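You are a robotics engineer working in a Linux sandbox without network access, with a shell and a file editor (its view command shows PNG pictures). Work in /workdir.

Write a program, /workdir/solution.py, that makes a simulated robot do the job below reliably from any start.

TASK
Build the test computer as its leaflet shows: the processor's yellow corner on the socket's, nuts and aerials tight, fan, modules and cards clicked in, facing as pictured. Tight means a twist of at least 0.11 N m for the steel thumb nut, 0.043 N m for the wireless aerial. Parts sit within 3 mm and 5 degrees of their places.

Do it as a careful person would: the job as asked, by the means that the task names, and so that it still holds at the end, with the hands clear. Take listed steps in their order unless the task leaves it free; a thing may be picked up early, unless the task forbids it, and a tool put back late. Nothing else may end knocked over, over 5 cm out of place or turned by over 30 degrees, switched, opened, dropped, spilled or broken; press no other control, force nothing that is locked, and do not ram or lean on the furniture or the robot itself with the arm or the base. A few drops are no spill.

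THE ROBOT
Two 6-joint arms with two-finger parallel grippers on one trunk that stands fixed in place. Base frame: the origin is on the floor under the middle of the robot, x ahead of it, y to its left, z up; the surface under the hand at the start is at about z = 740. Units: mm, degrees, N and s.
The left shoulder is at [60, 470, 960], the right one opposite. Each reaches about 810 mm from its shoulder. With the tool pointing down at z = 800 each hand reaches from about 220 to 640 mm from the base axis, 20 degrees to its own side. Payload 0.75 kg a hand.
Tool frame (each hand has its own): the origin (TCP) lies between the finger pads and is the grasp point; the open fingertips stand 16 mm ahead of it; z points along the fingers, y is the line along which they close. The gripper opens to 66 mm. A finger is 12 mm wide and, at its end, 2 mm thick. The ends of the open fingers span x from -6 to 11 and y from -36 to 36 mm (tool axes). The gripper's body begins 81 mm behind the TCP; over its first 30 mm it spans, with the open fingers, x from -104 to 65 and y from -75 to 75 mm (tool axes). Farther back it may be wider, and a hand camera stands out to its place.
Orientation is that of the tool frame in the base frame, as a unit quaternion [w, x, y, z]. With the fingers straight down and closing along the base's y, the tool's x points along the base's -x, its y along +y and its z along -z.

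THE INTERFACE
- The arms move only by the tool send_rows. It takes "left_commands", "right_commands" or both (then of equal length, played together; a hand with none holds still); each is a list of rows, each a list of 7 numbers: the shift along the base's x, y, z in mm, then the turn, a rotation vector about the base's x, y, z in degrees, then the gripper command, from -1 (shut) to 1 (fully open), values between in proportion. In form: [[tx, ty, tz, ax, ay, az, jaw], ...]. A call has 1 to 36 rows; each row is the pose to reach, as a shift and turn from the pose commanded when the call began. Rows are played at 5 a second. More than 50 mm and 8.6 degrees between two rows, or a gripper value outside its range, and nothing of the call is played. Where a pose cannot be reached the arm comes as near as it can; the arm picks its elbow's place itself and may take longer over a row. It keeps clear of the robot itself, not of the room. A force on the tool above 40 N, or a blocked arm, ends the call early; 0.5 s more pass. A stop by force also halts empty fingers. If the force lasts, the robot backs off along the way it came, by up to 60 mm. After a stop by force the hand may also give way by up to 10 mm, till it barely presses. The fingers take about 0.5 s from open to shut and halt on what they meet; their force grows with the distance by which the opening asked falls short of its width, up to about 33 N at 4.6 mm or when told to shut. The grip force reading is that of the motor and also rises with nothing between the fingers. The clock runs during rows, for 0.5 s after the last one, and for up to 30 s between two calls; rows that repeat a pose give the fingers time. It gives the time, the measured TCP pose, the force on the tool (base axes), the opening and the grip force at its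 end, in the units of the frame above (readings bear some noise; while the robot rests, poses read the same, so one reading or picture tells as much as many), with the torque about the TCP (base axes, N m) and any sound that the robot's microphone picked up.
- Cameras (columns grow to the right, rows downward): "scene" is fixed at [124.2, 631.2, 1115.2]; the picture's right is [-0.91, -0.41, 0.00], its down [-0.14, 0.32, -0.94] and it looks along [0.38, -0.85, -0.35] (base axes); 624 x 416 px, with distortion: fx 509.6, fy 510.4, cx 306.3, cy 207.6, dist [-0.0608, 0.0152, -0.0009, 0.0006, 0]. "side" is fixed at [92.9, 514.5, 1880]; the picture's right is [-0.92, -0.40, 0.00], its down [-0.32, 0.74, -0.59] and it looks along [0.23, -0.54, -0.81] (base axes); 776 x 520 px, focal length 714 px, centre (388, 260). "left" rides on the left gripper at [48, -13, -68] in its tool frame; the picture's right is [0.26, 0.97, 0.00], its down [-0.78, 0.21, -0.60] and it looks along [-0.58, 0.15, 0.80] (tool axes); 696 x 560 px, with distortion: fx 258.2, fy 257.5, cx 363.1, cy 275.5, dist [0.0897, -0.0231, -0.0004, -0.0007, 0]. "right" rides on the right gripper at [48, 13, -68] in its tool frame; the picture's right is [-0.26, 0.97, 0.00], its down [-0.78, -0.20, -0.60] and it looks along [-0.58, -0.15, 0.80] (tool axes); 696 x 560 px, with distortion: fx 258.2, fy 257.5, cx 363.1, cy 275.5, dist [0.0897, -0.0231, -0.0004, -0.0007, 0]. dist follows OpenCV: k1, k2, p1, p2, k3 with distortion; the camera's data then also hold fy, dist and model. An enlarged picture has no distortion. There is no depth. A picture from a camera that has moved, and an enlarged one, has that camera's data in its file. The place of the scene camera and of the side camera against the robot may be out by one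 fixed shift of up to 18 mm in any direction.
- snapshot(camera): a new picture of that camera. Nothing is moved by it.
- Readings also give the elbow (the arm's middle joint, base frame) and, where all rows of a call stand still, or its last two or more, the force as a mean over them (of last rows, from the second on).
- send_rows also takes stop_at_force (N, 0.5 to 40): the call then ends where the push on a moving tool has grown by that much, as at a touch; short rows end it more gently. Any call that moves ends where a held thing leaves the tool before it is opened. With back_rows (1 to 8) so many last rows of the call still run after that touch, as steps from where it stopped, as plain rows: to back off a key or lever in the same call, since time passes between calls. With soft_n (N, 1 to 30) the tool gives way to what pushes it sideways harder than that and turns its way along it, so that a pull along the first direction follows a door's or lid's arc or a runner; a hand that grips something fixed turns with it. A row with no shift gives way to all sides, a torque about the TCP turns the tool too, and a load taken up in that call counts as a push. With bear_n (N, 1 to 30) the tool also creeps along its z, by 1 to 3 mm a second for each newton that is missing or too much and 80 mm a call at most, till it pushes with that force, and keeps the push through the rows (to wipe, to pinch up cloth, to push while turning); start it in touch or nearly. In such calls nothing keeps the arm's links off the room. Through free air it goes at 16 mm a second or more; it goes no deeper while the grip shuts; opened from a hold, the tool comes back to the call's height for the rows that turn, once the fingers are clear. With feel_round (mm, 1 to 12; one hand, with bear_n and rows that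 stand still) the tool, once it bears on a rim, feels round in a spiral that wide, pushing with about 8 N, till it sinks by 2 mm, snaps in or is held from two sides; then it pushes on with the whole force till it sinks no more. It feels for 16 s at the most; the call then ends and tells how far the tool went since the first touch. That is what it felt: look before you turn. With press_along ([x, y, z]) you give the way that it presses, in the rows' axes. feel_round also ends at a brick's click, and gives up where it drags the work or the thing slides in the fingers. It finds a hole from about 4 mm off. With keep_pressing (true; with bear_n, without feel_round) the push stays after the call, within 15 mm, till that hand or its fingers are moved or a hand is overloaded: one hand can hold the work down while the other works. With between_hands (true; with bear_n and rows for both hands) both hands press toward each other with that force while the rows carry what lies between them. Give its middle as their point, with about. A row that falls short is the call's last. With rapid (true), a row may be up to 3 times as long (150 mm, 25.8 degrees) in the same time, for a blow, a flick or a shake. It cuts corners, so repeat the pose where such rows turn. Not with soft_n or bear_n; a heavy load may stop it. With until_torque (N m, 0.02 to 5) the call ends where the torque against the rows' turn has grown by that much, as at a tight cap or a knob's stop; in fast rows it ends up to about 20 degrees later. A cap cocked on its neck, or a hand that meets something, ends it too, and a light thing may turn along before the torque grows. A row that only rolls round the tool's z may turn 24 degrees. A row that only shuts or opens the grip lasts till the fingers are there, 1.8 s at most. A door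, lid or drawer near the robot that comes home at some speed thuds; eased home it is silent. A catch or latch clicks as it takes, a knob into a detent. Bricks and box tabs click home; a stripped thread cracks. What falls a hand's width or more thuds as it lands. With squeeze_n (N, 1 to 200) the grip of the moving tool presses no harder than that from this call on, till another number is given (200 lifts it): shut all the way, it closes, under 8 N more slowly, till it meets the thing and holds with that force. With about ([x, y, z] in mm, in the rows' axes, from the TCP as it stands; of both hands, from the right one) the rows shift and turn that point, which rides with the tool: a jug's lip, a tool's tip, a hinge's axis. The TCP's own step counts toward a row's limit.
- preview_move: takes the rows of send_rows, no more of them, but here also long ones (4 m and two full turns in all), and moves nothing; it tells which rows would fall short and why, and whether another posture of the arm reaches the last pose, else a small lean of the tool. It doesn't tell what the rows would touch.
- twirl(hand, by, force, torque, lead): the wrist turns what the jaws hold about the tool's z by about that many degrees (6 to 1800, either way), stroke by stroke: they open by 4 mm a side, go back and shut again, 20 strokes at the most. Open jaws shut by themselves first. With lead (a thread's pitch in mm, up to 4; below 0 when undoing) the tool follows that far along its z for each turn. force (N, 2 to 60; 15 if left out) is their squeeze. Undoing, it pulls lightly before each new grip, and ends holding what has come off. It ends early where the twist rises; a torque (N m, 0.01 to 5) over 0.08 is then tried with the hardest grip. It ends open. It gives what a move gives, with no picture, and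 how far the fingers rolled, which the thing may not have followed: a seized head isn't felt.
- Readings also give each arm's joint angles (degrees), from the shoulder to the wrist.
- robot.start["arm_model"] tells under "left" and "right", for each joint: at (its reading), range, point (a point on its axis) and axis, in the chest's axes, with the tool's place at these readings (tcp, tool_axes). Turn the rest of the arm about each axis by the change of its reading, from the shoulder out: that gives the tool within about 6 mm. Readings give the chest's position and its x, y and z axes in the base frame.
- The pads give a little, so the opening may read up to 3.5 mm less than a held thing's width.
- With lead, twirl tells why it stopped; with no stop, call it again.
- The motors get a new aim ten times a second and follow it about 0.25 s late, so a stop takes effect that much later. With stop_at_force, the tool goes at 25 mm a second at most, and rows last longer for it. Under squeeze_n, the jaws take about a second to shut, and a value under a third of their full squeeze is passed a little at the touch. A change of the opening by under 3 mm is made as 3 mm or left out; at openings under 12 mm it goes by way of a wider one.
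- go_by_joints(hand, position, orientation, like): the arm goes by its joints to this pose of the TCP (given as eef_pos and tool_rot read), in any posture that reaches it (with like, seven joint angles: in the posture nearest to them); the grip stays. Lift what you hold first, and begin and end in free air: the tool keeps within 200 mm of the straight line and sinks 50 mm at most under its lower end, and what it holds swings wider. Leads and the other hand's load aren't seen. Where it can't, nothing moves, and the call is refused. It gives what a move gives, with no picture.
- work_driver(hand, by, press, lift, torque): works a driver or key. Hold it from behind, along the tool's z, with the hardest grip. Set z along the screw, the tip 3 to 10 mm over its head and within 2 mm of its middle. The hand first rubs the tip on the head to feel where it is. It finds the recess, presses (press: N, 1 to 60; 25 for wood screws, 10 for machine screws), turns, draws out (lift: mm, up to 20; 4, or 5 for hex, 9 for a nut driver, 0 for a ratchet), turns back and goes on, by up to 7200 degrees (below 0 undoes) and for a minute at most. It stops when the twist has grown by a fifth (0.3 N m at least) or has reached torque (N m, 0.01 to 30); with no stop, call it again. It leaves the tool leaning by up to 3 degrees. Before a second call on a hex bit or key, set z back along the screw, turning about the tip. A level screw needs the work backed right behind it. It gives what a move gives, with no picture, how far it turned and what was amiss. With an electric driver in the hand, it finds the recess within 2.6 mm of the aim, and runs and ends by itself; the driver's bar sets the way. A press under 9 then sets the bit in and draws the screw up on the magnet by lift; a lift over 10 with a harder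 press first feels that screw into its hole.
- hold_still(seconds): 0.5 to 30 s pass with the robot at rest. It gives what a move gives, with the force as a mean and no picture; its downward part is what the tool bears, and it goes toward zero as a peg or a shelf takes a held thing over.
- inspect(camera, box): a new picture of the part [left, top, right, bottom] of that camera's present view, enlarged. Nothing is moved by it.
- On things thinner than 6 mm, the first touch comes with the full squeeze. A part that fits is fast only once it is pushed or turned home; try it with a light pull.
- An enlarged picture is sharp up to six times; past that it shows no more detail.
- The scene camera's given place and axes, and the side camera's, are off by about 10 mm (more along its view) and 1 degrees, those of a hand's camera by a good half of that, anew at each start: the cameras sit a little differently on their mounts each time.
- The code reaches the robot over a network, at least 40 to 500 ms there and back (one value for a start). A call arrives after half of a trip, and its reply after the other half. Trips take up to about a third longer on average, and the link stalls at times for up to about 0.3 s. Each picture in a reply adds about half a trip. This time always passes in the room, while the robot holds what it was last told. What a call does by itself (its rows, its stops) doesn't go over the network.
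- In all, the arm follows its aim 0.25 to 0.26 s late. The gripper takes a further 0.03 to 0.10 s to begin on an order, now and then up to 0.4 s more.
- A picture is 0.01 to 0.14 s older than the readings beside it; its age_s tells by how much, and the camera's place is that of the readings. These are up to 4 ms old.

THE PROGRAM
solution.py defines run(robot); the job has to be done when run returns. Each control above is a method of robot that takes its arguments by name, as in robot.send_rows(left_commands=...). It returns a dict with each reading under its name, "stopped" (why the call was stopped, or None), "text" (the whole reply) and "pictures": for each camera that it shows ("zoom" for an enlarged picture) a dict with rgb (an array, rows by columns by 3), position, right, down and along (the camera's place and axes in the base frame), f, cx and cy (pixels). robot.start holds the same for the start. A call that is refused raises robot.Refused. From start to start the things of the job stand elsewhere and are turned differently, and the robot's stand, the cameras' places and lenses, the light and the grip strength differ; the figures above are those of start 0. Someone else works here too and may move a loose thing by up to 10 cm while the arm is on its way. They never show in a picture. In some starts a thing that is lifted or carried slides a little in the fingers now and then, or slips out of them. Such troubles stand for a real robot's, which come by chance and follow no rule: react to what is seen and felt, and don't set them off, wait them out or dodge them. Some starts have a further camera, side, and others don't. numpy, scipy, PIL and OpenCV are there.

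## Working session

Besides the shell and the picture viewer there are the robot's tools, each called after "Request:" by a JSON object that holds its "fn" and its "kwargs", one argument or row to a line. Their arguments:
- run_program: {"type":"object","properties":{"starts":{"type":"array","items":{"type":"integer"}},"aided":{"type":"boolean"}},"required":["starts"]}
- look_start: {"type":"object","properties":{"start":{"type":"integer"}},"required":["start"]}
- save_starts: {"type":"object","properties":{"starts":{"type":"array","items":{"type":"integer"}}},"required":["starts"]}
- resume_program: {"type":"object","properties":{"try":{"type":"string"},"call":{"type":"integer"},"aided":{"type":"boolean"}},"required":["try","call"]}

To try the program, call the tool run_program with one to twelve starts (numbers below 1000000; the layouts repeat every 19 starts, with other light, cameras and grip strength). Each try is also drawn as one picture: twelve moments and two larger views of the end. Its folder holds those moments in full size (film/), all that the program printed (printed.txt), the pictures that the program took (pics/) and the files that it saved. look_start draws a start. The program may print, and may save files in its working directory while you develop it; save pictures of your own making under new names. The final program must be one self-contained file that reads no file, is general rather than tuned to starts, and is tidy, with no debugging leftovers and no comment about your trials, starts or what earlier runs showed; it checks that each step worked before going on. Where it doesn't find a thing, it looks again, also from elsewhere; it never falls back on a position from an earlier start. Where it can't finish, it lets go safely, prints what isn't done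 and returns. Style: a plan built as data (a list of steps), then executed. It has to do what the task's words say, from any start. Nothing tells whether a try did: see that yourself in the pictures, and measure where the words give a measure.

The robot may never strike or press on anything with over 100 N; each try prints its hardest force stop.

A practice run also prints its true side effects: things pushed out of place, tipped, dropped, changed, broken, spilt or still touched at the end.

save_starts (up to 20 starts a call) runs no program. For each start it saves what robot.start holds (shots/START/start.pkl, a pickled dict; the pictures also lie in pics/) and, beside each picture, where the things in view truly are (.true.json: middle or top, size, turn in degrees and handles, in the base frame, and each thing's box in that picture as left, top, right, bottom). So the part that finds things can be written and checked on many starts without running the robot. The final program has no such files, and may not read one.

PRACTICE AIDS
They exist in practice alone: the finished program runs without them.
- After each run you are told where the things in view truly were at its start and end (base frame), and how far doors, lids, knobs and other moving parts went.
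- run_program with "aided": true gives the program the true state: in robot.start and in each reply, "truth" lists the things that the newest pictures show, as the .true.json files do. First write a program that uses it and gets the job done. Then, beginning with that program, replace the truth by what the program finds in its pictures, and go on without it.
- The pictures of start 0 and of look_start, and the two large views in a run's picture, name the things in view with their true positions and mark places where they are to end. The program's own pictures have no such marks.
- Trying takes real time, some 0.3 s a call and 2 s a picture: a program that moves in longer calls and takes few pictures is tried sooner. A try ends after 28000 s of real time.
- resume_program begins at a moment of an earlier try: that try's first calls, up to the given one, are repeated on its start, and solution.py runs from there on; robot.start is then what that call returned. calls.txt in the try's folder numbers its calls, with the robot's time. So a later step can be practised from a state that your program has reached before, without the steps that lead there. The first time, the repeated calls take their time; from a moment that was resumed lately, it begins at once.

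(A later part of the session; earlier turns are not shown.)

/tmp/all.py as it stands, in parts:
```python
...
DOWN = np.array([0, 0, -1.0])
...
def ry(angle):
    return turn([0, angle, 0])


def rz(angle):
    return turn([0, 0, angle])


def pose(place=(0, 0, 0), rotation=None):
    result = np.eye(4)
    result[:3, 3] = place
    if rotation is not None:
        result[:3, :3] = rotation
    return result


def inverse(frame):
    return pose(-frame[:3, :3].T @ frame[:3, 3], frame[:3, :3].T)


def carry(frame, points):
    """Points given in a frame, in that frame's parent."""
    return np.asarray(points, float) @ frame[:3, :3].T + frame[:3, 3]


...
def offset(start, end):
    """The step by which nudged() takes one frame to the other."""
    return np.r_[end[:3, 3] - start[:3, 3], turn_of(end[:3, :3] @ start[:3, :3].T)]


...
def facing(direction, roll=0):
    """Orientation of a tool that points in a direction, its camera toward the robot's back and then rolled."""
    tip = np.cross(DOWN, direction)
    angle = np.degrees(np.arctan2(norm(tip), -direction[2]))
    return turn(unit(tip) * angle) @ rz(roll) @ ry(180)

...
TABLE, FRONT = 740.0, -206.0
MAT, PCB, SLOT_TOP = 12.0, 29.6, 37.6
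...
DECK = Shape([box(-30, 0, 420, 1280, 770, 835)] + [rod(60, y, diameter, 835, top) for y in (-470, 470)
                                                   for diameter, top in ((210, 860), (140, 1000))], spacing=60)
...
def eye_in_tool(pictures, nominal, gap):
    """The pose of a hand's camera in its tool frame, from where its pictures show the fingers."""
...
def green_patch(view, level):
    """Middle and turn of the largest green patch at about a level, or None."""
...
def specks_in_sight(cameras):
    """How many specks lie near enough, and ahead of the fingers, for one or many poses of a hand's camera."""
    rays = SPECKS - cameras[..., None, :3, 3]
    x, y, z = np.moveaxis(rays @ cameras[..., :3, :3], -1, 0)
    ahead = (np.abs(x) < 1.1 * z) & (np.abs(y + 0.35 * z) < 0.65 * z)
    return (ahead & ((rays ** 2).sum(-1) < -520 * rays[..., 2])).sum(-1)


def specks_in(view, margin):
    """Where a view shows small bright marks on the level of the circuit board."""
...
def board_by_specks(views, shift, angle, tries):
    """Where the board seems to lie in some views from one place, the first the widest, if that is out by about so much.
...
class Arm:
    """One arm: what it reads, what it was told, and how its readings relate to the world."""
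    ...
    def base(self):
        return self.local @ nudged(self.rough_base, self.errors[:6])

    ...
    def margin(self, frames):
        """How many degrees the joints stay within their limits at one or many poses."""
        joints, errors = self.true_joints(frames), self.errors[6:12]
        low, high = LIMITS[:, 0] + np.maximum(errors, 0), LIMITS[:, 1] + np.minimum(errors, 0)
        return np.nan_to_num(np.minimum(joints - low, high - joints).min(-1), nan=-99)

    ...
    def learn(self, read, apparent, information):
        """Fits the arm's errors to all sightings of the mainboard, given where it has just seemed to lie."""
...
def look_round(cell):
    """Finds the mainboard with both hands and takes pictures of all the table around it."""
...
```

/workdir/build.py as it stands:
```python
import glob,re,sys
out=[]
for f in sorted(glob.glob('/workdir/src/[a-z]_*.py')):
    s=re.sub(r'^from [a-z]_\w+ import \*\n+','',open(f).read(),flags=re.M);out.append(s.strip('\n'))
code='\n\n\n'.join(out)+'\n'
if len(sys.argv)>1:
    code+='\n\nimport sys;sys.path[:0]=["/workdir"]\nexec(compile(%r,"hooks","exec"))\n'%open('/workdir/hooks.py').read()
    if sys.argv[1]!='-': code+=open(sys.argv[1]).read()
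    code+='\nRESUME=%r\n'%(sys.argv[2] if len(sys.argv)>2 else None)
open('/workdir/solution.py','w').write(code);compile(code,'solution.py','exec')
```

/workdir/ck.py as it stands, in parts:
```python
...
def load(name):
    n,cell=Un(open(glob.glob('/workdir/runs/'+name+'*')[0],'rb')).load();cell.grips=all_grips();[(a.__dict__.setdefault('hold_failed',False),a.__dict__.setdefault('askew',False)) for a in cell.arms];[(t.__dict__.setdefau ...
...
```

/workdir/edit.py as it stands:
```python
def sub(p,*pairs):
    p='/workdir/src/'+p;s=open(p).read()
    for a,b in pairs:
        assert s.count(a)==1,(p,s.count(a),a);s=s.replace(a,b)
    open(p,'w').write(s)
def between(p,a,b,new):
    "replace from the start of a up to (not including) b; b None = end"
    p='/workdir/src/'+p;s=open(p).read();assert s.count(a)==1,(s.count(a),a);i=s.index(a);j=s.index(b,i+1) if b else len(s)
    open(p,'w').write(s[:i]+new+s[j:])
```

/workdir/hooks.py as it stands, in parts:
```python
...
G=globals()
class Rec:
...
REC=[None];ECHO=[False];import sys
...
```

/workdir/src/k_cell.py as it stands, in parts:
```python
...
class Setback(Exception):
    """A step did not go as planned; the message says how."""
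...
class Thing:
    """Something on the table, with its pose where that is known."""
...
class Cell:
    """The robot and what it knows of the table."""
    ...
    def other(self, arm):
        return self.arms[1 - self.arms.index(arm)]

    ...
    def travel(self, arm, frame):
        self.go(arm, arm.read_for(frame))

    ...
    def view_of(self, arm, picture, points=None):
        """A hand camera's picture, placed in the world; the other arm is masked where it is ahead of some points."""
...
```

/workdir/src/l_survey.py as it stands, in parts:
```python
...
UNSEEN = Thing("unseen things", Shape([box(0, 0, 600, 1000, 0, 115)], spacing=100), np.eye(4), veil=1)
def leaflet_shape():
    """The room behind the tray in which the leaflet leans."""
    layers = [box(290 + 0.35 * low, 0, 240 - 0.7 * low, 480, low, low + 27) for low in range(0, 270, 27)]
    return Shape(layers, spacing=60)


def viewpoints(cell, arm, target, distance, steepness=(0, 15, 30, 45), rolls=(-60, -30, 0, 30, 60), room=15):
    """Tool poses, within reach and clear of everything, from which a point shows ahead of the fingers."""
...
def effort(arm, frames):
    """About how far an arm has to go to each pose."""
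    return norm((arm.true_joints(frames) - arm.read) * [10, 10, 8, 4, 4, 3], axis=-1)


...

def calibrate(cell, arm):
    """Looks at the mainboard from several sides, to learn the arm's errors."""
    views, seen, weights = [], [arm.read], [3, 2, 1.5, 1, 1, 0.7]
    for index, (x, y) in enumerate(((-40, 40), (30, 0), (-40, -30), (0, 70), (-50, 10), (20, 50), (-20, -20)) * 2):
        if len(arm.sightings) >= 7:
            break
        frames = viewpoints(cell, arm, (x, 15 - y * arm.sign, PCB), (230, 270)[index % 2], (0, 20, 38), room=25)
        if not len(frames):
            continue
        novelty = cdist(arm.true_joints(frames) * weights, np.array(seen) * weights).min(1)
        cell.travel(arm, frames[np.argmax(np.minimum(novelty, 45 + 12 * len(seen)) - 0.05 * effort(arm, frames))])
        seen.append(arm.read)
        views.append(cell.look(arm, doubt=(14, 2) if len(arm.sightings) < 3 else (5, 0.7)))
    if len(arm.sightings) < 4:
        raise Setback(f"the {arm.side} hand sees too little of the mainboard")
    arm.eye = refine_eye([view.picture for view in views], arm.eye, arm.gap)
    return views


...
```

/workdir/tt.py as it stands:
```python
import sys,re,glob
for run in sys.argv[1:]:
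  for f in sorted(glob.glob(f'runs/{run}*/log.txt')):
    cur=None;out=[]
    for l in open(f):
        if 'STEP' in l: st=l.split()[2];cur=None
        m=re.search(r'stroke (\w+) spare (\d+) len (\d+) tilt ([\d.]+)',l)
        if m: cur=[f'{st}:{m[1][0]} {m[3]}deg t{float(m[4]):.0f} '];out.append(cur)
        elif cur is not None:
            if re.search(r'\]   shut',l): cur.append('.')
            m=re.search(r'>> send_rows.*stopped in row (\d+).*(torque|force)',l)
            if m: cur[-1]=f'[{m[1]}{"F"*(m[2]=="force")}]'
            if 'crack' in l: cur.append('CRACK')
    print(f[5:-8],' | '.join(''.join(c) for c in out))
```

```bash
cd /workdir; cat > t_.py <<'EOF'
from ck import *
import json
def pic(f):
    d=json.load(open(f+'.json'));d['rgb']=np.array(Image.open(f+'.png').convert('RGB'));return d
rep={}
for s in('left','right'):
    rep[s+'_tool_rot']=[-0.005,0.003,1.0,0.008];rep[s+'_eef_pos']=[348.8,46.6 if s=='left' else -290,966.5];rep[s+'_finger_gap']=66.
class C(Cell):
    def __init__(s): s.arms=[Arm(x,rep) for x in('left','right')];s.things=[]
cell=C()
cell.arms[0].read=cell.arms[0].rest
arm=cell.arms[1]
R='runs/054_start67/pics/'
ps=[pic(R+'%03d_right'%n) for n in (0,44,47,50,52,55)]
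for i in range(1,6):
    arm.eye,sup=eye_in_tool(ps[max(0,i-2):i+1],arm.mount,66.)
    view=cell.view_of(arm,ps[i]);pf=green_patch(view,PCB)
    print(i,round(sup,2),offset(arm.mount,arm.eye).round(1),pf)
    if pf is None: continue
    middle,angle=pf
    for q in (0,90,-90,180):
        board=pose((*middle,0),rz(angle+q))@pose((0,-15,0))
        g=cell.view_of(arm,ps[i]);g.camera=inverse(board)@view.camera
        f=board_by_specks([g],30,3,250);print('   ',q,f[1],len(specks_in(g,78)))
EOF
./py t_.py; ./py tt.py 054_start67 | head -20
```

```text
1 0.66 [  4.9  -4.3 -10.4   0.5   0.3  -0.1] (array([486.12,  50.2 ]), 2.726310968399048)
    0 5 6
    90 3 6
    -90 3 6
    180 3 6
2 0.67 [  4.9  -4.2 -10.4   0.5   0.4  -0.1] (array([520.83,  49.15]), 3.945185899734497)
    0 9 11
    90 3 10
    -90 4 10
    180 4 11
3 0.69 [  4.9  -4.2 -10.4   0.5   0.4  -0. ] (array([482.74,  52.66]), 0.0)
    0 0 0
    90 1 1
    -90 1 1
    180 0 0
4 0.69 [  4.9  -4.2 -10.4   0.5   0.3  -0.1] None
5 0.69 [  4.9  -4.2 -10.3   0.5   0.3  -0. ] (array([489.04,  53.69]), 3.3664603233337402)
    0 2 2
    90 2 3
    -90 2 3
    180 2 2
```

```bash
cd /workdir; grep -n "UNSEEN\|leaflet_shape\|look_round\|find_mainboard" src/*.py; sed -n '/^def take_stock/,/^def [a-z]/p' src/n_scene.py; cat src/r_run.py; cat hooks.py | sed -n '/^def dev_run/,$p'; cat edit.py
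```

```text
src/l_survey.py:7:UNSEEN = Thing("unseen things", Shape([box(0, 0, 600, 1000, 0, 115)], spacing=100), np.eye(4), veil=1)
src/l_survey.py:10:def leaflet_shape():
src/l_survey.py:34:def find_mainboard(cell, arm):
src/l_survey.py:99:def look_round(cell):
src/l_survey.py:106:        find_mainboard(cell, arm)
src/l_survey.py:110:        cell.things = [UNSEEN, Thing("leaflet", leaflet_shape(), np.eye(4)), Thing("deck", DECK, arm.base)]
src/n_scene.py:25:        return Thing("leaflet", leaflet_shape(), np.eye(4), veil=0.6)
src/n_scene.py:31:    known = [thing for thing in cell.things if thing.frame is not None and thing not in (UNSEEN, *without)]
src/n_scene.py:40:        views = look_round(cell)
src/n_scene.py:42:        views = look_round(cell)
src/n_scene.py:62:    cell.things.append(UNSEEN)
src/n_scene.py:66:        cell.things.remove(UNSEEN)
src/n_scene.py:74:    free = cell.room(probes, [part, UNSEEN]).min(-1) > 0
def take_stock(cell):
    """Looks round and finds all the parts."""
    try:
        views = look_round(cell)
    except TROUBLES:
        views = look_round(cell)
    cell.things = [Thing("mainboard", MAINBOARD, np.eye(4), veil=1, fitted=True),
                   Thing("tray", TRAY, np.eye(4), veil=1),
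                   Thing("deck", DECK, cell.arms[0].base, veil=1), find_leaflet(views)]
    search, doubtful = search_in(cell, views), []
    for kind in KINDS:
        sureness, frame = search.find(kind)
        cell.things.append(Thing(kind.name, kind.shape, frame, kind))
        if frame is not None:
            search.take(kind.shape, frame)
        if sureness < SURE:
            doubtful.append(cell.things[-1])
    for part in doubtful:
        with watchful(cell), contextlib.suppress(*TROUBLES):
            locate(cell, part)


@contextlib.contextmanager
def watchful(cell):
from q_build import *


# ---------------------------------------------------------------- the job

def card_step(title, kind, slot):
    """The step that clicks a module or card into a slot."""
    x, y, length, width = SLOTS[slot]
    return Step(title, kind, pose((x, y, SLOT_TOP - TAB), rz(0 if length > width else -90)), TAB, 0.9, catch=4.3)


PLAN = [
    Step("processor into its socket", PROCESSOR, pose((*SOCKET, 33.6)), 3, 0.7),
    Step("heat sink onto the studs", SINK, pose((*SOCKET, 39.6)), 15, 0.9),
    *[Step(f"{which} thumb nut tight", NUT, pose((*stud, 47)), 8.4, 0.7, thread=Thread(4.9, 0.8, 200, 0.13))
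      for which, stud in zip(("near", "far"), STUDS)],
    Step("fan clicked onto the heat sink", FAN, pose((*SOCKET, 62.8)), 6.5, 0.6, catch=2, onto=SINK),
    card_step("left memory stick clicked in", MEMORY, "left memory"),
    card_step("right memory stick clicked in", MEMORY, "right memory"),
    card_step("orange module clicked in", ORANGE, "orange"),
    card_step("yellow module clicked in", YELLOW, "yellow"),
    card_step("graphics card clicked in", GRAPHICS, "graphics"),
    card_step("sound card clicked in", SOUND, "sound"),
    *[Step(f"{which} aerial tight", AERIAL, pose((*post, 44)), 6.2, 0.8, thread=Thread(1.8, 0.6, 26, 0.06))
      for which, post in zip(("far", "near"), POSTS[::-1])],
]


def covers(other, part, place):
    """Whether a loose thing lies on a part that is at some place, or over it."""
    lifted = np.vstack([carry(above(place, height), part.shape.skin[::3]) for height in (6, 12, 20)])
    return depth_in(other.shape.solids, carry(inverse(other.frame), lifted)).min() < -1


def loose_things(cell, but):
    return [thing for thing in cell.things
            if thing.kind and not thing.fitted and thing.frame is not None and thing is not but]


def choose_part(cell, step):
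    """The part for a step: one that is in hand, else the nearest of its kind that lies free."""
    def cost(part):
        if part.frame is None or part.holder:
            return -1 if part.holder else np.inf
        covered = any(covers(other, part, part.frame) for other in loose_things(cell, part))
        return norm(part.middle - step.place[:3, 3]) + 20 * hindrance(cell, part, None, []) + 1000 * covered
    return min((part for part in cell.things if part.kind is step.kind and not part.fitted), key=cost)


def hindrance(cell, part, place, gone):
    """How awkward it would be to hold a part where it lies, and at a place, if some things were gone."""
    things, cell.things = cell.things, [thing for thing in cell.things if thing not in gone]
    transfer, cell.things = Transfer(cell, part, place), things
    return min(transfer.start.min(), 40) + (place is not None) * min(transfer.end.min(), 40)


def get_at(cell, part):
    """Where a lying part is hard to take, makes do with daring grips, or else shoves it."""
    def hard():
        return hindrance(cell, part, None, []) > 39 - 7 * min(cell.setbacks, 4)
    if hard():
        dare(cell, part.kind)
    if hard() and shove(cell, part):
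        locate(cell, part)


def clear_round(cell, part, place):
    """Sets aside the loose parts that lie on a part or on its place, or that keep the hands from either."""
    balls = np.vstack([carry_balls(frame, part.shape.balls) for frame in (part.frame, place)])
    loose = loose_things(cell, part)
    loose.sort(key=lambda other: ball_gap(balls, carry_balls(other.frame, other.shape.balls)))
    gone = [other for other in loose
            if covers(other, part, place) or (not part.holder and covers(other, part, part.frame))]
    spoilt = hindrance(cell, part, place, gone) - 10
    if spoilt > 0 and spoilt > hindrance(cell, part, place, loose):
        choices = [[*gone, *more] for count in (1, 2, 3) for more in itertools.combinations(loose[:6 - count], count)]
        gone = min([gone] + choices, key=lambda some: hindrance(cell, part, place, some) + 7 * len(some))
    for other in sorted(set(gone), key=lambda other: -other.middle[2]):
        empty_hands(cell)
        locate(cell, other)
        get_at(cell, other)
        bring(cell, other, None)
    return bool(gone)


def empty_hands(cell):
    for arm in cell.arms:
        if arm.held:
            bring(cell, arm.held, None)


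def build_in(cell, step):
    """Gets a part for a step, frees it and its place, and sets it in; gives the part.

    A part that is in hand is put down and taken anew if it is askew, or after several setbacks.
    """
    part = choose_part(cell, step)
    if part.holder and (part.holder.hold_failed or part.holder.askew):
        cell.grips[part.kind].shun(part.holder.grip)
    if not part.holder or part.holder.askew or cell.setbacks % 4 == 3:
        empty_hands(cell)
        locate(cell, part)
    if clear_round(cell, part, step.place):
        locate(cell, part)
    if step.catch or part.holder or not sits(cell, part, step):
        if not part.holder:
            get_at(cell, part)
        bring(cell, part, step.place, step.catch > 0)
        part.holder.hold_failed = True      # unless the part goes in now
        set_in(cell, part, step)
    part.fitted = True
    return part


def carry_out(cell, step):
    """Does a step, and goes at it anew after each setback."""
    part = None
    for cell.setbacks in range(12):
        try:
            for arm in cell.arms:
                check_hold(arm)
                if arm.held:
                    cell.edge_away(arm)
            if not (part and part.fitted):
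                part = build_in(cell, step)
            if step.thread:
                tighten(cell, part, step)
            return
        except TROUBLES as trouble:
            print(f"{step.title}: {trouble}")
    raise Setback("a step has failed too often")


def set_down(cell, arm):
    """Lowers what a hand holds straight down till it stands on something, and lets go."""
    with contextlib.suppress(*TROUBLES):
        ease_down(cell, arm.held, above(arm.held.frame, -250), 0, 1)
    let_go(cell, arm, min(arm.width + 12, OPEN), arm.held.frame)


def withdraw(cell):
    """Puts down what the hands still hold and takes them away from the work."""
    for arm in cell.arms * 2:
        with contextlib.suppress(*TROUBLES):
            check_hold(arm)
            if arm.held:
                bring(cell, arm.held, None)
        with contextlib.suppress(*TROUBLES):
            if arm.held:
                set_down(cell, arm)
            cell.go(arm, arm.rest)


def run(robot):
    """Works through the plan, says what is left undone, and ends with the hands empty and clear."""
    cell, done = Cell(robot), 0
    cell.grips = all_grips()
    try:
        take_stock(cell)
        for step in PLAN:
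            carry_out(cell, step)
            done += 1
    except TROUBLES as trouble:
        print(f"Not done, as {trouble}: " + ", ".join(step.title for step in PLAN[done:]))
    withdraw(cell)
def dev_run(robot,steps=None,quick=0):
    QUICK[0]=quick;t0=time.time();cell=begin(robot);bad=[0];times=[f'stock {time.time()-t0:.0f}']
    def pr(*a):
        REC[0].log.write('!! '+' '.join(map(str,a))+'\n');REC[0].log.flush();sys.stdout.write(f'!! [{REC[0].n}] '+' '.join(map(str,a))[:200]+'\n');bad[0]+=1
        if bad[0]>11: raise Enough
    G['print']=pr
    for i in steps or range(len(PLAN)):
        if i in cell.__dict__.setdefault('did',set()): continue
        t0=time.time();say('STEP',i,PLAN[i].title,f'sim {REC[0].t:.0f}s');bad[0]=0
        try: carry_out(cell,PLAN[i]);cell.did.add(i);checkpoint(cell,f'done{i}');times.append(f'{i}:{time.time()-t0:.0f}')
        except (Enough,Setback): checkpoint(cell,f'failed{i}');times.append(f'{i}:FAILED');bad[0]=-99;withdraw(cell)
    withdraw(cell);sys.stdout.write(' '.join(times)+f' calls {REC[0].n} sim {REC[0].t:.0f} MB {__import__("resource").getrusage(0).ru_maxrss//1024}\n')
@wrap('feel_in',Cell)
def _(f,cell,arm,force,**k):
    r=f(cell,arm,force,**k);say('    bear',force,k,arm.held.frame[:3,3].round(1));return r
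@wrap('shove')
def _(f,cell,part):
    checkpoint(cell,'shove');m=part.middle;r=f(cell,part);say('  shoved',part.name,part.middle-m);return r
def late_stock(cell,upto):
    cell.robot.start['pictures']={sd:cell.robot.snapshot(camera=sd)['pictures'][sd] for sd in('left','right')}
    views=look_round(cell)
    cell.things=[Thing("mainboard",MAINBOARD,np.eye(4),veil=1,fitted=True),Thing("tray",TRAY,np.eye(4),veil=1),Thing("deck",DECK,cell.arms[0].base,veil=1),find_leaflet(views)]
    kinds=list(KINDS)
    for st in PLAN[:upto]:
        kinds.remove(st.kind);cell.things.append(Thing(st.kind.name,st.kind.shape,above(st.place,-st.thread.travel if st.thread else 0),st.kind,fitted=True))
    S=search_in(cell,views)
    for k in kinds:
        q,X=S.find(k);cell.things.append(Thing(k.name,k.shape,X,k));S.take(k.shape,X)
    cell.did=set(range(upto))
def late(upto): G['take_stock']=lambda cell: late_stock(cell,upto)
@wrap('come_near')
def _(f,cell,arm,poses):
    try: return f(cell,arm,poses)
    except NoWay:
        say('  no way',arm.side,[(p[:3,3].round(),float(arm.margin(p).round(1))) for p in poses]);checkpoint(cell,'noway');raise
@wrap('send',Cell)
def _(f,cell,arm,reads,*a,**k):
    if 'until_torque' not in k: return f(cell,arm,reads,*a,**k)
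    try: return f(cell,arm,reads,*a,**k)
    finally: say('  stroke end',state(cell,arm),f'gap {arm.gap:.1f}',offset(arm.tool_at(reads[-1]),arm.tool))
def sub(p,*pairs):
    p='/workdir/src/'+p;s=open(p).read()
    for a,b in pairs:
        assert s.count(a)==1,(p,s.count(a),a);s=s.replace(a,b)
    open(p,'w').write(s)
def between(p,a,b,new):
    "replace from the start of a up to (not including) b; b None = end"
    p='/workdir/src/'+p;s=open(p).read();assert s.count(a)==1,(s.count(a),a);i=s.index(a);j=s.index(b,i+1) if b else len(s)
    open(p,'w').write(s[:i]+new+s[j:])
```

```bash
cd /workdir; cp -r src bak_src_14; cat > e_.py <<'EOF'
from edit import *
between('l_survey.py','def find_mainboard','def calibrate','''def surroundings(arm, board):
    """What the hands keep clear of till the things on the table are known, for a pose of the mainboard."""
    return [Thing("unseen things", UNSEEN.shape, board, veil=1), Thing("leaflet", leaflet_shape(), board),
            Thing("deck", DECK, arm.base)]


def lookouts(cell, arm, boards):
    """Tool poses from which to seek the mainboard: from afar, and in between from close over its likeliest pose."""
    for x, y, height in ((330, 110, 270), (390, 40, 300), (300, 220, 330), (420, 160, 330), (270, 30, 260)):
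        on_table = arm.base @ pose((x, -y * arm.sign, TABLE + height), facing(rz(25 * arm.sign) @ ry(-28) @ DOWN))
        if arm.margin(on_table) > 0:
            yield on_table
        if boards:
            cell.things = surroundings(arm, boards[0])
            frames = viewpoints(cell, arm, carry(boards[0], (0, 15, PCB)), 230, room=25)
            if len(frames):
                counts = specks_in_sight(inverse(boards[0]) @ frames @ arm.eye)
                yield frames[np.argmax(counts * (2 + cell.random.random(len(frames))) - 0.05 * effort(arm, frames))]


def find_mainboard(cell, arm):
    """Finds the mainboard for one arm, and its camera's place on the gripper."""
    pictures = [cell.robot.start["pictures"][arm.side]]
    known = [np.eye(4)] * bool(cell.other(arm).sightings)
    boards = list(known)
    for frame in lookouts(cell, arm, boards):
        try:
            cell.travel(arm, frame)
        except NoWay:
            continue
        pictures.append(cell.robot.snapshot(camera=arm.side)["pictures"][arm.side])
        arm.eye, support = eye_in_tool(pictures[-3:], arm.mount, arm.gap)
        view = cell.view_of(arm, pictures[-1])
        camera, patch_found = view.camera, green_patch(view, PCB)
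        if patch_found:
            boards[len(known):] = [pose((*patch_found[0], 0), rz(patch_found[1] + quarter)) @ pose((0, -15, 0))
                                   for quarter in (0, 90, -90, 180)]
        for board in boards * (support > 0.4):
            view.camera = inverse(board) @ camera
            apparent, count, information = board_by_specks([view], 30, 3, 250)
            if count >= 14:
                arm.rough_base = inverse(board) @ arm.rough_base
                arm.learn(view.read, apparent, information)
                return
    raise Setback(f"the {arm.side} hand does not see the mainboard")


''')
sub('l_survey.py',('''        cell.things = [UNSEEN, Thing("leaflet", leaflet_shape(), np.eye(4)), Thing("deck", DECK, arm.base)]
''','''        cell.things = surroundings(arm, np.eye(4))
'''))
EOF
./py e_.py; sed -n '/^class View/,/^def /p' src/c_view.py | head -90; sed -n '/^def begin/,/^def [a-z]/p' hooks.py; grep -n "wrap('" hooks.py
```

```text
class View:
    """A picture with its lens, the pose of its camera and the pixels that the fingers leave free."""

    def __init__(self, picture, camera):
        self.camera = camera
        self.rgb = picture["rgb"]
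        self.focal = np.array([picture["f"], picture.get("fy", picture["f"])], float)
        self.centre = np.array([picture["cx"], picture["cy"]], float)
        self.lens = np.array(picture.get("dist", np.zeros(5)), float)
        self.size = np.array(self.rgb.shape[1::-1])
        self.free = np.ones(self.rgb.shape[:2], np.float32)
        self.smooth = cv2.GaussianBlur(self.rgb.astype(np.float32), (0, 0), 0.7)
        self.mat, self.materials, self.close, self.doubt = None, None, None, 0.05

    def pixels(self, local):
        """Pixels of points that are given in the camera's frame."""
        depth = np.maximum(local[..., 2], 1e-3)
        x, y = local[..., 0] / depth, local[..., 1] / depth
        if self.lens.any():
            k1, k2, p1, p2, k3 = self.lens
            r = np.minimum(x * x + y * y, 3.2)
            grow = 1 + r * (k1 + r * (k2 + r * k3))
            x, y = (x * grow + 2 * p1 * x * y + p2 * (r + 2 * x * x), y * grow + p1 * (r + 2 * y * y) + 2 * p2 * x * y)
        return np.clip(np.stack([x, y], -1) * self.focal + self.centre, -1e4, 1e4)

    def project(self, points):
        return self.pixels(carry(inverse(self.camera), points))

    def rays(self, pixels):
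        """Directions, in the world, in which pixels look."""
        flat = (np.asarray(pixels, float).reshape(-1, 2) - self.centre) / self.focal
        guess = flat.copy()
        for _ in range(12 if self.lens.any() else 0):
            guess += 0.9 * (flat - (self.pixels(np.c_[guess, np.ones(len(guess))]) - self.centre) / self.focal)
        return unit(np.c_[guess, np.ones(len(guess))]) @ self.camera[:3, :3].T

    def shows(self, pixels, border=3):
        inside = ((pixels >= border) & (pixels < self.size - 1 - border)).all(-1)
        return inside & (sample(self.free, pixels) > 0.9) if inside.any() else inside

    def sharpest(self, point):
        """The enlarged picture that goes with this one, if it shows a point; else this one."""
        if self.close is None:
            return self
        return self.close if (np.abs(self.close.project(point) / self.close.size - 0.5) < 0.4).all() else self

    def strokes(self, reach):
        """For each of eight directions, how much of an edge runs that way within reach of each pixel."""
        shade = np.log(self.smooth + 12)
        right, down = cv2.Sobel(shade, -1, 1, 0, scale=1 / 8), cv2.Sobel(shade, -1, 0, 1, scale=1 / 8)
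        rr, rd, dd = (right * right).mean(2), (right * down).mean(2), (down * down).mean(2)
        maps = []
        for angle in np.arange(8) * np.pi / 8:
            along = np.abs(rr * np.cos(angle) ** 2 + rd * np.sin(2 * angle) + dd * np.sin(angle) ** 2)
            rise = np.maximum(np.sqrt(np.abs(rr + dd - along)) - 1.5 * np.sqrt(along) - 0.005, 0).astype(np.float32)
            wide = cv2.dilate(rise / (rise + 0.03) * self.free, np.ones((2 * reach + 1, 2 * reach + 1)))
            maps.append(cv2.GaussianBlur(wide, (0, 0), 0.7 * reach))
        return np.stack(maps)

    def slopes(self, frame, points):
        """Pixels of a frame's points, and how they move as the frame is nudged."""
        to_camera = inverse(self.camera)
        lever = points @ frame[:3, :3].T
        local = carry(to_camera, lever + frame[:3, 3])
        pixels = self.pixels(local)
        by_shift = np.stack([self.pixels(local + 0.01 * axis) - pixels for axis in to_camera[:3, :3].T], -1) / 0.01
        return pixels, np.concatenate([by_shift, np.radians(np.cross(lever[:, None], by_shift))], -1)


class Edges:
    """The steps in brightness or colour that lie across a shape's edges in one view."""

    def __init__(self, view, shape, frame, reach, others=()):
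        eye = view.camera[:3, 3]
        points, along = shape.outline(carry(inverse(frame), eye))
        world = carry(frame, points)
        pixels = view.project(world)
        tangent = view.project(world + 0.1 * along @ frame[:3, :3].T) - pixels
        scale = view.focal[0] / norm(world - eye, axis=1)
        keep = view.shows(pixels) & (norm(tangent, axis=1) > 0.025 * scale)
        for solids, place in others:
            if keep.any():
                back = inverse(place)
                keep[keep] = ~hides(solids, carry(back, eye), carry(back, world[keep]))
        self.view, self.points, self.pixels = view, points[keep], pixels[keep]
        self.count = keep.sum()
        if not self.count:
            return
        self.scale = np.median(scale[keep])
        tangent = unit(tangent[keep])
def begin(robot):
    REC[0]=Rec(robot)
    if RESUME:
        n,cell=Un(open(glob.glob('/workdir/runs/'+RESUME+'*')[0],'rb')).load();REC[0].n=n
        say('resumed; joint mismatch',[np.abs(a.read-Arm(a.side,robot.start).read).max().round(2) for a in cell.arms])
    else:
        cell=Cell(REC[0]);cell.grips=all_grips();take_stock(cell);checkpoint(cell,'stock')
    for a in cell.arms: (a.__dict__.setdefault('hold_failed',False),a.__dict__.setdefault('askew',False))
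    for t in cell.things: t.__dict__.setdefault("turned",0.);t.__dict__.setdefault("firmness",0)
    cell.grips=all_grips();return cell
def overlay(v,items,size=(330,264)):
66:@wrap('measure')
71:@wrap('find',Search)
79:@wrap('solve',Transfer)
84:@wrap('fit')
87:@wrap('take')
97:@wrap('jaws',Cell)
102:@wrap('send',Cell)
107:@wrap('land',Cell)
110:@wrap('press',Cell)
116:@wrap('seen_at')
119:@wrap('follow_board',Cell)
124:@wrap('weigh',Search)
127:@wrap('best_stroke')
130:@wrap('set_in')
133:@wrap('tighten')
138:@wrap('send',Cell)
146:@wrap('tighten')
164:@wrap('feel_in',Cell)
167:@wrap('shove')
182:@wrap('come_near')
187:@wrap('send',Cell)
```

```bash
cd /workdir; cat > exp.py <<'EOF'
def run(robot):
    REC[0]=Rec(robot);cell=Cell(REC[0]);t0=time.time()
    f=G['board_by_specks']
    def g(views,shift,*a):
        r=f(views,shift,*a)
        if shift==30: sys.stdout.write(f' find {views[0].arm.side} {r[1]};')
        return r
    G['board_by_specks']=g
    G['survey']=lambda *a: []
    look_round(cell)
    sys.stdout.write(f"\n{[len(a.sightings) for a in cell.arms]} {[a.base[:3,3].round() for a in cell.arms]} {time.time()-t0:.0f}s\n")
EOF
./py build.py exp.py; ./py lint.py | tail -5
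```

```text
unused in _add_box ['faces']
unused in _add_mark ['edges']
unused in outline ['eye']
long [2965, 2976]
no doc ['run', '__init__', '_add_box', '_add_rod', '_add_mark', '__init__', '__init__', '__init__', '__init__', '__init__', '__init__']
```

Request:
{"fn": "run_program", "kwargs": {
  "starts": [67,29,70,13,4,66]
}}

```text
start 67: the program crashed; ended at 15 s after 6 calls; force stops 0; side effects: none; picture: runs/055_start67/film.png
truly, at the start (base frame, mm): processor middle [370.0, 230.0, 765.0], turned -90.0 degrees; copper heat sink middle [391.0, 423.0, 761.0], turned 128.0 degrees; steel thumb nut middle [503.0, 244.0, 759.0], turned -89.0 degrees; steel thumb nut middle [647.0, 182.0, 748.0], turned 171.0 degrees; cooler fan middle [379.0, 312.0, 759.0], turned 106.0 degrees; red memory stick middle [545.0, -155.0, 773.0], turned -90.0 degrees; red memory stick middle [545.0, -200.0, 773.0], turned -90.0 degrees; yellow power module middle [306.0, -254.0, 754.0], turned -180.0 degrees; orange drive module middle [500.0, -265.0, 778.0], turned -90.0 degrees; graphics card middle [425.0, -222.0, 787.0], turned -90.0 degrees; blue sound card middle [365.0, -222.0, 780.0], turned -90.0 degrees; wireless aerial middle [590.0, 350.0, 803.0], turned -90.0 degrees; wireless aerial middle [535.0, 295.0, 803.0], turned -90.0 degrees; test bench mainboard middle [490.0, 30.0, 774.0], turned -90.0 degrees; computer parts board middle [475.0, 30.0, 751.0], turned -90.0 degrees
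truly, at the end (base frame, mm): processor middle [370.0, 230.0, 765.0], turned -90.0 degrees; copper heat sink middle [391.0, 423.0, 761.0], turned 128.0 degrees; steel thumb nut middle [503.0, 244.0, 759.0], turned -89.0 degrees; steel thumb nut middle [647.0, 182.0, 748.0], turned 171.0 degrees; cooler fan middle [379.0, 312.0, 759.0], turned 106.0 degrees; red memory stick middle [545.0, -155.0, 773.0], turned -90.0 degrees; red memory stick middle [545.0, -200.0, 773.0], turned -90.0 degrees; yellow power module middle [306.0, -254.0, 754.0], turned -180.0 degrees; orange drive module middle [500.0, -265.0, 778.0], turned -90.0 degrees; graphics card middle [425.0, -222.0, 787.0], turned -90.0 degrees; blue sound card middle [365.0, -222.0, 780.0], turned -90.0 degrees; wireless aerial middle [590.0, 350.0, 803.0], turned -90.0 degrees; wireless aerial middle [535.0, 295.0, 803.0], turned -90.0 degrees; test bench mainboard middle [490.0, 30.0, 774.0], turned -90.0 degrees; computer parts board middle [475.0, 30.0, 751.0], turned -90.0 degrees
Traceback (most recent call last):
  File "solution.py", line 2975, in run
    look_round(cell)
    ~~~~~~~~~~^^^^^^
  File "solution.py", line 1751, in look_round
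    find_mainboard(cell, arm)
    ~~~~~~~~~~~~~~^^^^^^^^^^^
  File "solution.py", line 1696, in find_mainboard
    for board in boards * (support > 0.4):
                 ~~~~~~~^~~~~~~~~~~~~~~~~
TypeError: can't multiply sequence by non-int of type 'numpy.bool'

start 29: the program crashed; ended at 17 s after 6 calls; force stops 0; side effects: none; picture: runs/055_start29/film.png
truly, at the start (base frame, mm): processor middle [370.0, 230.0, 765.0], turned -90.0 degrees; copper heat sink middle [391.0, 423.0, 761.0], turned 128.0 degrees; steel thumb nut middle [503.0, 244.0, 759.0], turned -89.0 degrees; steel thumb nut middle [647.0, 181.0, 748.0], turned 171.0 degrees; cooler fan middle [379.0, 312.0, 759.0], turned 106.0 degrees; red memory stick middle [545.0, -155.0, 773.0], turned -90.0 degrees; red memory stick middle [545.0, -200.0, 773.0], turned -90.0 degrees; yellow power module middle [306.0, -254.0, 754.0], turned -180.0 degrees; orange drive module middle [500.0, -265.0, 778.0], turned -90.0 degrees; graphics card middle [425.0, -222.0, 787.0], turned -90.0 degrees; blue sound card middle [365.0, -222.0, 780.0], turned -90.0 degrees; wireless aerial middle [590.0, 350.0, 803.0], turned -90.0 degrees; wireless aerial middle [535.0, 295.0, 803.0], turned -90.0 degrees; computer parts board middle [475.0, 30.0, 751.0], turned -90.0 degrees; test bench mainboard middle [490.0, 30.0, 774.0], turned -90.0 degrees
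truly, at the end (base frame, mm): processor middle [370.0, 230.0, 765.0], turned -90.0 degrees; copper heat sink middle [391.0, 423.0, 761.0], turned 128.0 degrees; steel thumb nut middle [503.0, 244.0, 759.0], turned -89.0 degrees; steel thumb nut middle [647.0, 181.0, 748.0], turned 171.0 degrees; cooler fan middle [379.0, 312.0, 759.0], turned 106.0 degrees; red memory stick middle [545.0, -155.0, 773.0], turned -90.0 degrees; red memory stick middle [545.0, -200.0, 773.0], turned -90.0 degrees; yellow power module middle [306.0, -254.0, 754.0], turned -180.0 degrees; orange drive module middle [500.0, -265.0, 778.0], turned -90.0 degrees; graphics card middle [425.0, -222.0, 787.0], turned -90.0 degrees; blue sound card middle [365.0, -222.0, 780.0], turned -90.0 degrees; wireless aerial middle [590.0, 350.0, 803.0], turned -90.0 degrees; wireless aerial middle [535.0, 295.0, 803.0], turned -90.0 degrees; test bench mainboard middle [490.0, 30.0, 774.0], turned -90.0 degrees; computer parts board middle [475.0, 30.0, 751.0], turned -90.0 degrees
Traceback (most recent call last):
  File "solution.py", line 2975, in run
    look_round(cell)
    ~~~~~~~~~~^^^^^^
  File "solution.py", line 1751, in look_round
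    find_mainboard(cell, arm)
    ~~~~~~~~~~~~~~^^^^^^^^^^^
  File "solution.py", line 1696, in find_mainboard
    for board in boards * (support > 0.4):
                 ~~~~~~~^~~~~~~~~~~~~~~~~
TypeError: can't multiply sequence by non-int of type 'numpy.bool'

start 70: the program crashed; ended at 17 s after 6 calls; force stops 0; side effects: none; picture: runs/055_start70/film.png
truly, at the start (base frame, mm): processor middle [420.0, 130.0, 765.0], turned -90.0 degrees; copper heat sink middle [423.0, 282.0, 766.0], turned 155.0 degrees; steel thumb nut middle [623.0, 170.0, 760.0], turned 177.0 degrees; steel thumb nut middle [652.0, 333.0, 748.0], turned 85.0 degrees; cooler fan middle [354.0, 6.0, 755.0], turned -100.0 degrees; red memory stick middle [595.0, -255.0, 773.0], turned -90.0 degrees; red memory stick middle [595.0, -300.0, 773.0], turned -90.0 degrees; yellow power module middle [387.0, -386.0, 759.0], turned -174.0 degrees; orange drive module middle [550.0, -365.0, 778.0], turned -90.0 degrees; graphics card middle [475.0, -322.0, 787.0], turned -90.0 degrees; blue sound card middle [415.0, -322.0, 780.0], turned -90.0 degrees; wireless aerial middle [640.0, 250.0, 803.0], turned -90.0 degrees; wireless aerial middle [585.0, 195.0, 803.0], turned -90.0 degrees; test bench mainboard middle [540.0, -70.0, 774.0], turned -90.0 degrees; computer parts board middle [525.0, -70.0, 751.0], turned -90.0 degrees
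truly, at the end (base frame, mm): processor middle [420.0, 130.0, 765.0], turned -90.0 degrees; copper heat sink middle [423.0, 282.0, 766.0], turned 155.0 degrees; steel thumb nut middle [623.0, 170.0, 760.0], turned 177.0 degrees; steel thumb nut middle [652.0, 333.0, 748.0], turned 85.0 degrees; cooler fan middle [354.0, 6.0, 755.0], turned -100.0 degrees; red memory stick middle [595.0, -255.0, 773.0], turned -90.0 degrees; red memory stick middle [595.0, -300.0, 773.0], turned -90.0 degrees; yellow power module middle [387.0, -386.0, 759.0], turned -174.0 degrees; orange drive module middle [550.0, -365.0, 778.0], turned -90.0 degrees; graphics card middle [475.0, -322.0, 787.0], turned -90.0 degrees; blue sound card middle [415.0, -322.0, 780.0], turned -90.0 degrees; wireless aerial middle [640.0, 250.0, 803.0], turned -90.0 degrees; wireless aerial middle [585.0, 195.0, 803.0], turned -90.0 degrees; test bench mainboard middle [540.0, -70.0, 774.0], turned -90.0 degrees; computer parts board middle [525.0, -70.0, 751.0], turned -90.0 degrees
Traceback (most recent call last):
  File "solution.py", line 2975, in run
    look_round(cell)
    ~~~~~~~~~~^^^^^^
  File "solution.py", line 1751, in look_round
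    find_mainboard(cell, arm)
    ~~~~~~~~~~~~~~^^^^^^^^^^^
  File "solution.py", line 1696, in find_mainboard
    for board in boards * (support > 0.4):
                 ~~~~~~~^~~~~~~~~~~~~~~~~
TypeError: can't multiply sequence by non-int of type 'numpy.bool'

start 13: the program crashed; ended at 16 s after 6 calls; force stops 0; side effects: none; picture: runs/055_start13/film.png
truly, at the start (base frame, mm): processor middle [420.0, 130.0, 765.0], turned -90.0 degrees; copper heat sink middle [423.0, 282.0, 766.0], turned 155.0 degrees; steel thumb nut middle [623.0, 170.0, 760.0], turned 177.0 degrees; steel thumb nut middle [652.0, 333.0, 748.0], turned 85.0 degrees; cooler fan middle [354.0, 6.0, 755.0], turned -100.0 degrees; red memory stick middle [595.0, -255.0, 773.0], turned -90.0 degrees; red memory stick middle [595.0, -300.0, 773.0], turned -90.0 degrees; yellow power module middle [387.0, -386.0, 759.0], turned -174.0 degrees; orange drive module middle [550.0, -365.0, 778.0], turned -90.0 degrees; graphics card middle [475.0, -322.0, 787.0], turned -90.0 degrees; blue sound card middle [415.0, -322.0, 780.0], turned -90.0 degrees; wireless aerial middle [640.0, 250.0, 803.0], turned -90.0 degrees; wireless aerial middle [585.0, 195.0, 803.0], turned -90.0 degrees; test bench mainboard middle [540.0, -70.0, 774.0], turned -90.0 degrees; computer parts board middle [525.0, -70.0, 751.0], turned -90.0 degrees
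truly, at the end (base frame, mm): processor middle [420.0, 130.0, 765.0], turned -90.0 degrees; copper heat sink middle [423.0, 282.0, 766.0], turned 155.0 degrees; steel thumb nut middle [623.0, 170.0, 760.0], turned 177.0 degrees; steel thumb nut middle [652.0, 333.0, 748.0], turned 85.0 degrees; cooler fan middle [354.0, 6.0, 755.0], turned -100.0 degrees; red memory stick middle [595.0, -255.0, 773.0], turned -90.0 degrees; red memory stick middle [595.0, -300.0, 773.0], turned -90.0 degrees; yellow power module middle [387.0, -386.0, 759.0], turned -174.0 degrees; orange drive module middle [550.0, -365.0, 778.0], turned -90.0 degrees; graphics card middle [475.0, -322.0, 787.0], turned -90.0 degrees; blue sound card middle [415.0, -322.0, 780.0], turned -90.0 degrees; wireless aerial middle [640.0, 250.0, 803.0], turned -90.0 degrees; wireless aerial middle [585.0, 195.0, 803.0], turned -90.0 degrees; test bench mainboard middle [540.0, -70.0, 774.0], turned -90.0 degrees; computer parts board middle [525.0, -70.0, 751.0], turned -90.0 degrees
Traceback (most recent call last):
  File "solution.py", line 2975, in run
    look_round(cell)
    ~~~~~~~~~~^^^^^^
  File "solution.py", line 1751, in look_round
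    find_mainboard(cell, arm)
    ~~~~~~~~~~~~~~^^^^^^^^^^^
  File "solution.py", line 1696, in find_mainboard
    for board in boards * (support > 0.4):
                 ~~~~~~~^~~~~~~~~~~~~~~~~
TypeError: can't multiply sequence by non-int of type 'numpy.bool'

start 4: the program crashed; ended at 16 s after 6 calls; force stops 0; side effects: none; picture: runs/055_start4/film.png
truly, at the start (base frame, mm): processor middle [320.0, 180.0, 765.0], turned -90.0 degrees; copper heat sink middle [426.0, 359.0, 761.0], turned 73.0 degrees; steel thumb nut middle [238.0, 145.0, 747.0], turned -95.0 degrees; steel thumb nut middle [564.0, 230.0, 759.0], turned 84.0 degrees; cooler fan middle [400.0, 180.0, 759.0], turned -90.0 degrees; red memory stick middle [495.0, -205.0, 773.0], turned -90.0 degrees; red memory stick middle [495.0, -232.0, 761.0], turned 90.0 degrees; yellow power module middle [541.0, -377.0, 756.0], turned -90.0 degrees; orange drive module middle [450.0, -315.0, 778.0], turned -90.0 degrees; graphics card middle [569.0, -261.0, 770.0], turned -166.0 degrees; blue sound card middle [315.0, -272.0, 780.0], turned -90.0 degrees; wireless aerial middle [540.0, 300.0, 803.0], turned -90.0 degrees; wireless aerial middle [485.0, 245.0, 803.0], turned -90.0 degrees; test bench mainboard middle [440.0, -20.0, 774.0], turned -90.0 degrees; computer parts board middle [425.0, -20.0, 751.0], turned -90.0 degrees; test computer leaflet middle [710.0, 8.0, 873.0], turned -91.0 degrees
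truly, at the end (base frame, mm): processor middle [320.0, 180.0, 765.0], turned -90.0 degrees; copper heat sink middle [426.0, 359.0, 761.0], turned 73.0 degrees; steel thumb nut middle [238.0, 145.0, 747.0], turned -95.0 degrees; steel thumb nut middle [564.0, 230.0, 759.0], turned 84.0 degrees; cooler fan middle [400.0, 180.0, 759.0], turned -90.0 degrees; red memory stick middle [495.0, -205.0, 773.0], turned -90.0 degrees; red memory stick middle [495.0, -232.0, 761.0], turned 90.0 degrees; yellow power module middle [541.0, -377.0, 756.0], turned -90.0 degrees; orange drive module middle [450.0, -315.0, 778.0], turned -90.0 degrees; graphics card middle [569.0, -261.0, 770.0], turned -166.0 degrees; blue sound card middle [315.0, -272.0, 780.0], turned -90.0 degrees; wireless aerial middle [540.0, 300.0, 803.0], turned -90.0 degrees; wireless aerial middle [485.0, 245.0, 803.0], turned -90.0 degrees; test bench mainboard middle [440.0, -20.0, 774.0], turned -90.0 degrees; computer parts board middle [425.0, -20.0, 751.0], turned -90.0 degrees; test computer leaflet middle [710.0, 8.0, 873.0], turned -91.0 degrees
Traceback (most recent call last):
  File "solution.py", line 2975, in run
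    look_round(cell)
    ~~~~~~~~~~^^^^^^
  File "solution.py", line 1751, in look_round
    find_mainboard(cell, arm)
    ~~~~~~~~~~~~~~^^^^^^^^^^^
  File "solution.py", line 1696, in find_mainboard
    for board in boards * (support > 0.4):
                 ~~~~~~~^~~~~~~~~~~~~~~~~
TypeError: can't multiply sequence by non-int of type 'numpy.bool'

start 66: the program crashed; ended at 14 s after 6 calls; force stops 0; side effects: none; picture: runs/055_start66/film.png
truly, at the start (base frame, mm): processor middle [320.0, 280.0, 765.0], turned -90.0 degrees; copper heat sink middle [419.0, 459.0, 763.0], turned -14.0 degrees; steel thumb nut middle [258.0, 341.0, 747.0], turned -152.0 degrees; steel thumb nut middle [606.0, 293.0, 748.0], turned 167.0 degrees; cooler fan middle [558.0, 489.0, 747.0], turned -113.0 degrees; red memory stick middle [495.0, -105.0, 773.0], turned -90.0 degrees; red memory stick middle [495.0, -150.0, 773.0], turned -90.0 degrees; yellow power module middle [596.0, -202.0, 747.0], turned -1.0 degrees; orange drive module middle [450.0, -215.0, 778.0], turned -90.0 degrees; graphics card middle [563.0, -297.0, 755.0], turned -165.0 degrees; blue sound card middle [315.0, -172.0, 780.0], turned -90.0 degrees; wireless aerial middle [540.0, 400.0, 803.0], turned -90.0 degrees; wireless aerial middle [485.0, 345.0, 803.0], turned -90.0 degrees; test bench mainboard middle [440.0, 80.0, 774.0], turned -90.0 degrees; computer parts board middle [425.0, 80.0, 751.0], turned -90.0 degrees
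truly, at the end (base frame, mm): processor middle [320.0, 280.0, 765.0], turned -90.0 degrees; copper heat sink middle [419.0, 459.0, 763.0], turned -14.0 degrees; steel thumb nut middle [258.0, 341.0, 747.0], turned -152.0 degrees; steel thumb nut middle [606.0, 293.0, 748.0], turned 167.0 degrees; cooler fan middle [558.0, 489.0, 747.0], turned -113.0 degrees; red memory stick middle [495.0, -105.0, 773.0], turned -90.0 degrees; red memory stick middle [495.0, -150.0, 773.0], turned -90.0 degrees; yellow power module middle [596.0, -202.0, 747.0], turned -1.0 degrees; orange drive module middle [450.0, -215.0, 778.0], turned -90.0 degrees; graphics card middle [563.0, -297.0, 755.0], turned -165.0 degrees; blue sound card middle [315.0, -172.0, 780.0], turned -90.0 degrees; wireless aerial middle [540.0, 400.0, 803.0], turned -90.0 degrees; wireless aerial middle [485.0, 345.0, 803.0], turned -90.0 degrees; test bench mainboard middle [440.0, 80.0, 774.0], turned -90.0 degrees; computer parts board middle [425.0, 80.0, 751.0], turned -90.0 degrees; test computer leaflet middle [743.0, 85.0, 873.0], turned -94.0 degrees
Traceback (most recent call last):
  File "solution.py", line 2975, in run
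    look_round(cell)
    ~~~~~~~~~~^^^^^^
  File "solution.py", line 1751, in look_round
    find_mainboard(cell, arm)
    ~~~~~~~~~~~~~~^^^^^^^^^^^
  File "solution.py", line 1696, in find_mainboard
    for board in boards * (support > 0.4):
                 ~~~~~~~^~~~~~~~~~~~~~~~~
TypeError: can't multiply sequence by non-int of type 'numpy.bool'
```

```bash
cd /workdir; cat > e_.py <<'EOF'
from edit import *
sub('l_survey.py',("for board in boards * (support > 0.4):","for board in boards if support > 0.4 else []:"))
EOF
./py e_.py; grep -nE "\] \* \(|\] \* bool|\) \* \(not|\] \* [a-z_]+\b" src/*.py | grep -vE "np\.(r_|c_)" | cut -c1-190; ./py build.py exp.py
```

```text
src/b_shape.py:61:        chord = half[rods, 0] ** 2 - ((flat + nearest[..., None] * across) ** 2).sum(2)
src/b_shape.py:82:        self.colours = np.concatenate([[face[2] or ""] * len(face[0]) for face in faces]).astype("U8")
src/b_shape.py:123:            faces.append((end + out[::3] * radius * 0.7, side * up, colour))
src/b_shape.py:126:        faces += [(middle + level * up + out[::2] * radius, out[::2], colour) for level, radius in zip(levels, radii)]
src/b_shape.py:127:        self.flanks.append((np.stack(np.broadcast_arrays(middle + levels[:, None] * up, up, up, up), 1), radii))
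src/b_shape.py:136:        inner = corners.mean(0) + np.concatenate([(corners - corners.mean(0))[::1 + len(corners) // 8] * share
src/b_shape.py:140:        self.colours = np.concatenate([self.colours[keep], [colour or ""] * len(inner)])
src/b_shape.py:146:        marks.edges, marks.flanks = self.edges[(self.edges[:, 2] * self.edges[:, 3]).sum(1) > 0.9], []
src/c_view.py:116:        line = self.pixels[:, None] + steps[:, None] * self.normals[:, None]
src/c_view.py:137:        close = (across > 0.6) & (across < 3) & (np.abs((tangent[one] * tangent[other]).sum(1)) > 0.97)
src/g_hand.py:74:            local = carry(to_camera, (corners + share[:, None] * (corners[:, [2, 3, 0, 1]] - corners)).reshape(-1, 3))
src/h_sight.py:58:    sharp = (ray ** 2).sum(1) < 2.2 * view.focal[0] * np.abs(ray[:, 2])
src/h_sight.py:68:    mass = np.maximum(window - (ground + 0.35 * height)[:, None, None], 0)[alone] * (radius < 6)
src/h_sight.py:103:        swing = turn(wobble[:3] * angle)
src/h_sight.py:105:        lifted = eye + [0, 0, wobble[3] * min(shift, 12)]
src/i_search.py:108:        return likeness(view).reshape(-1, len(NAMES))[cells, which] * share, share > 0
src/i_search.py:137:            spots = points + frames[:, None, :3, 3] + radii[some, None] * unit(np.cross(along, ray))
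src/i_search.py:175:            votes, weights = votes + seen * self.nearness[view] * values, weights + seen * self.nearness[view]
src/i_search.py:230:        colours = self.colour_score(shape, frame[None], views, 600)[0] * (1 if len(views) > 1 else 0.4)
src/i_search.py:271:        return max(twins, key=lambda one: one[0] * (kind.round or self.mark_odds(kind, one[1])), default=(0, None))
src/k_cell.py:126:        gaps = [arm.jaw] * len(poses) if gaps is None else gaps
src/k_cell.py:229:        ups, downs = ({height: [self.raised(arm, read, height)] * (height > 0) for height in (0, 40, 90, 160)}
src/k_cell.py:231:        hubs = [[], [self.raised(arm, (arm.aim + goal) / 2, 200)]] + [[arm.rest]] * (not arm.held)
src/k_cell.py:335:                           int(view.focal[0] * radius / middle[2]), 0, -1)
src/k_cell.py:345:        views, least = [view] + [view.close] * bool(view.close), 7 if doubt[0] < 2 else 14
src/k_cell.py:398:            f=picture["f"] * scale, fy=picture.get("fy", picture["f"]) * scale,
src/l_survey.py:57:    known = [np.eye(4)] * bool(cell.other(arm).sightings)
src/o_plan.py:17:            corners = carry(thing.frame, solid[:3] + solid[3:6] * grid((-1, 1), (-1, 1), (-1, 1)))
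src/o_plan.py:155:        places = stations(cell, part, [part] * (self.goal is not None or part.holder is not None))
src/p_hold.py:53:        slides = random.normal(size=(count, 6)) * [1, 0, 1, 0, swing / 4, 0] * np.resize(spreads, (count, 1))
src/p_hold.py:60:        colours = search.colour_score(shape, found[0][None], sharp, 900)[0] * (1 - search.spill(part.kind, found[0]))
src/p_hold.py:61:        return found[1] * (0.15 + colours) * (1 - change)
src/q_build.py:111:        rise = 2 * part.shape.solids[0, 3] * part.frame[2, 0]     # the end that stands higher has missed
```

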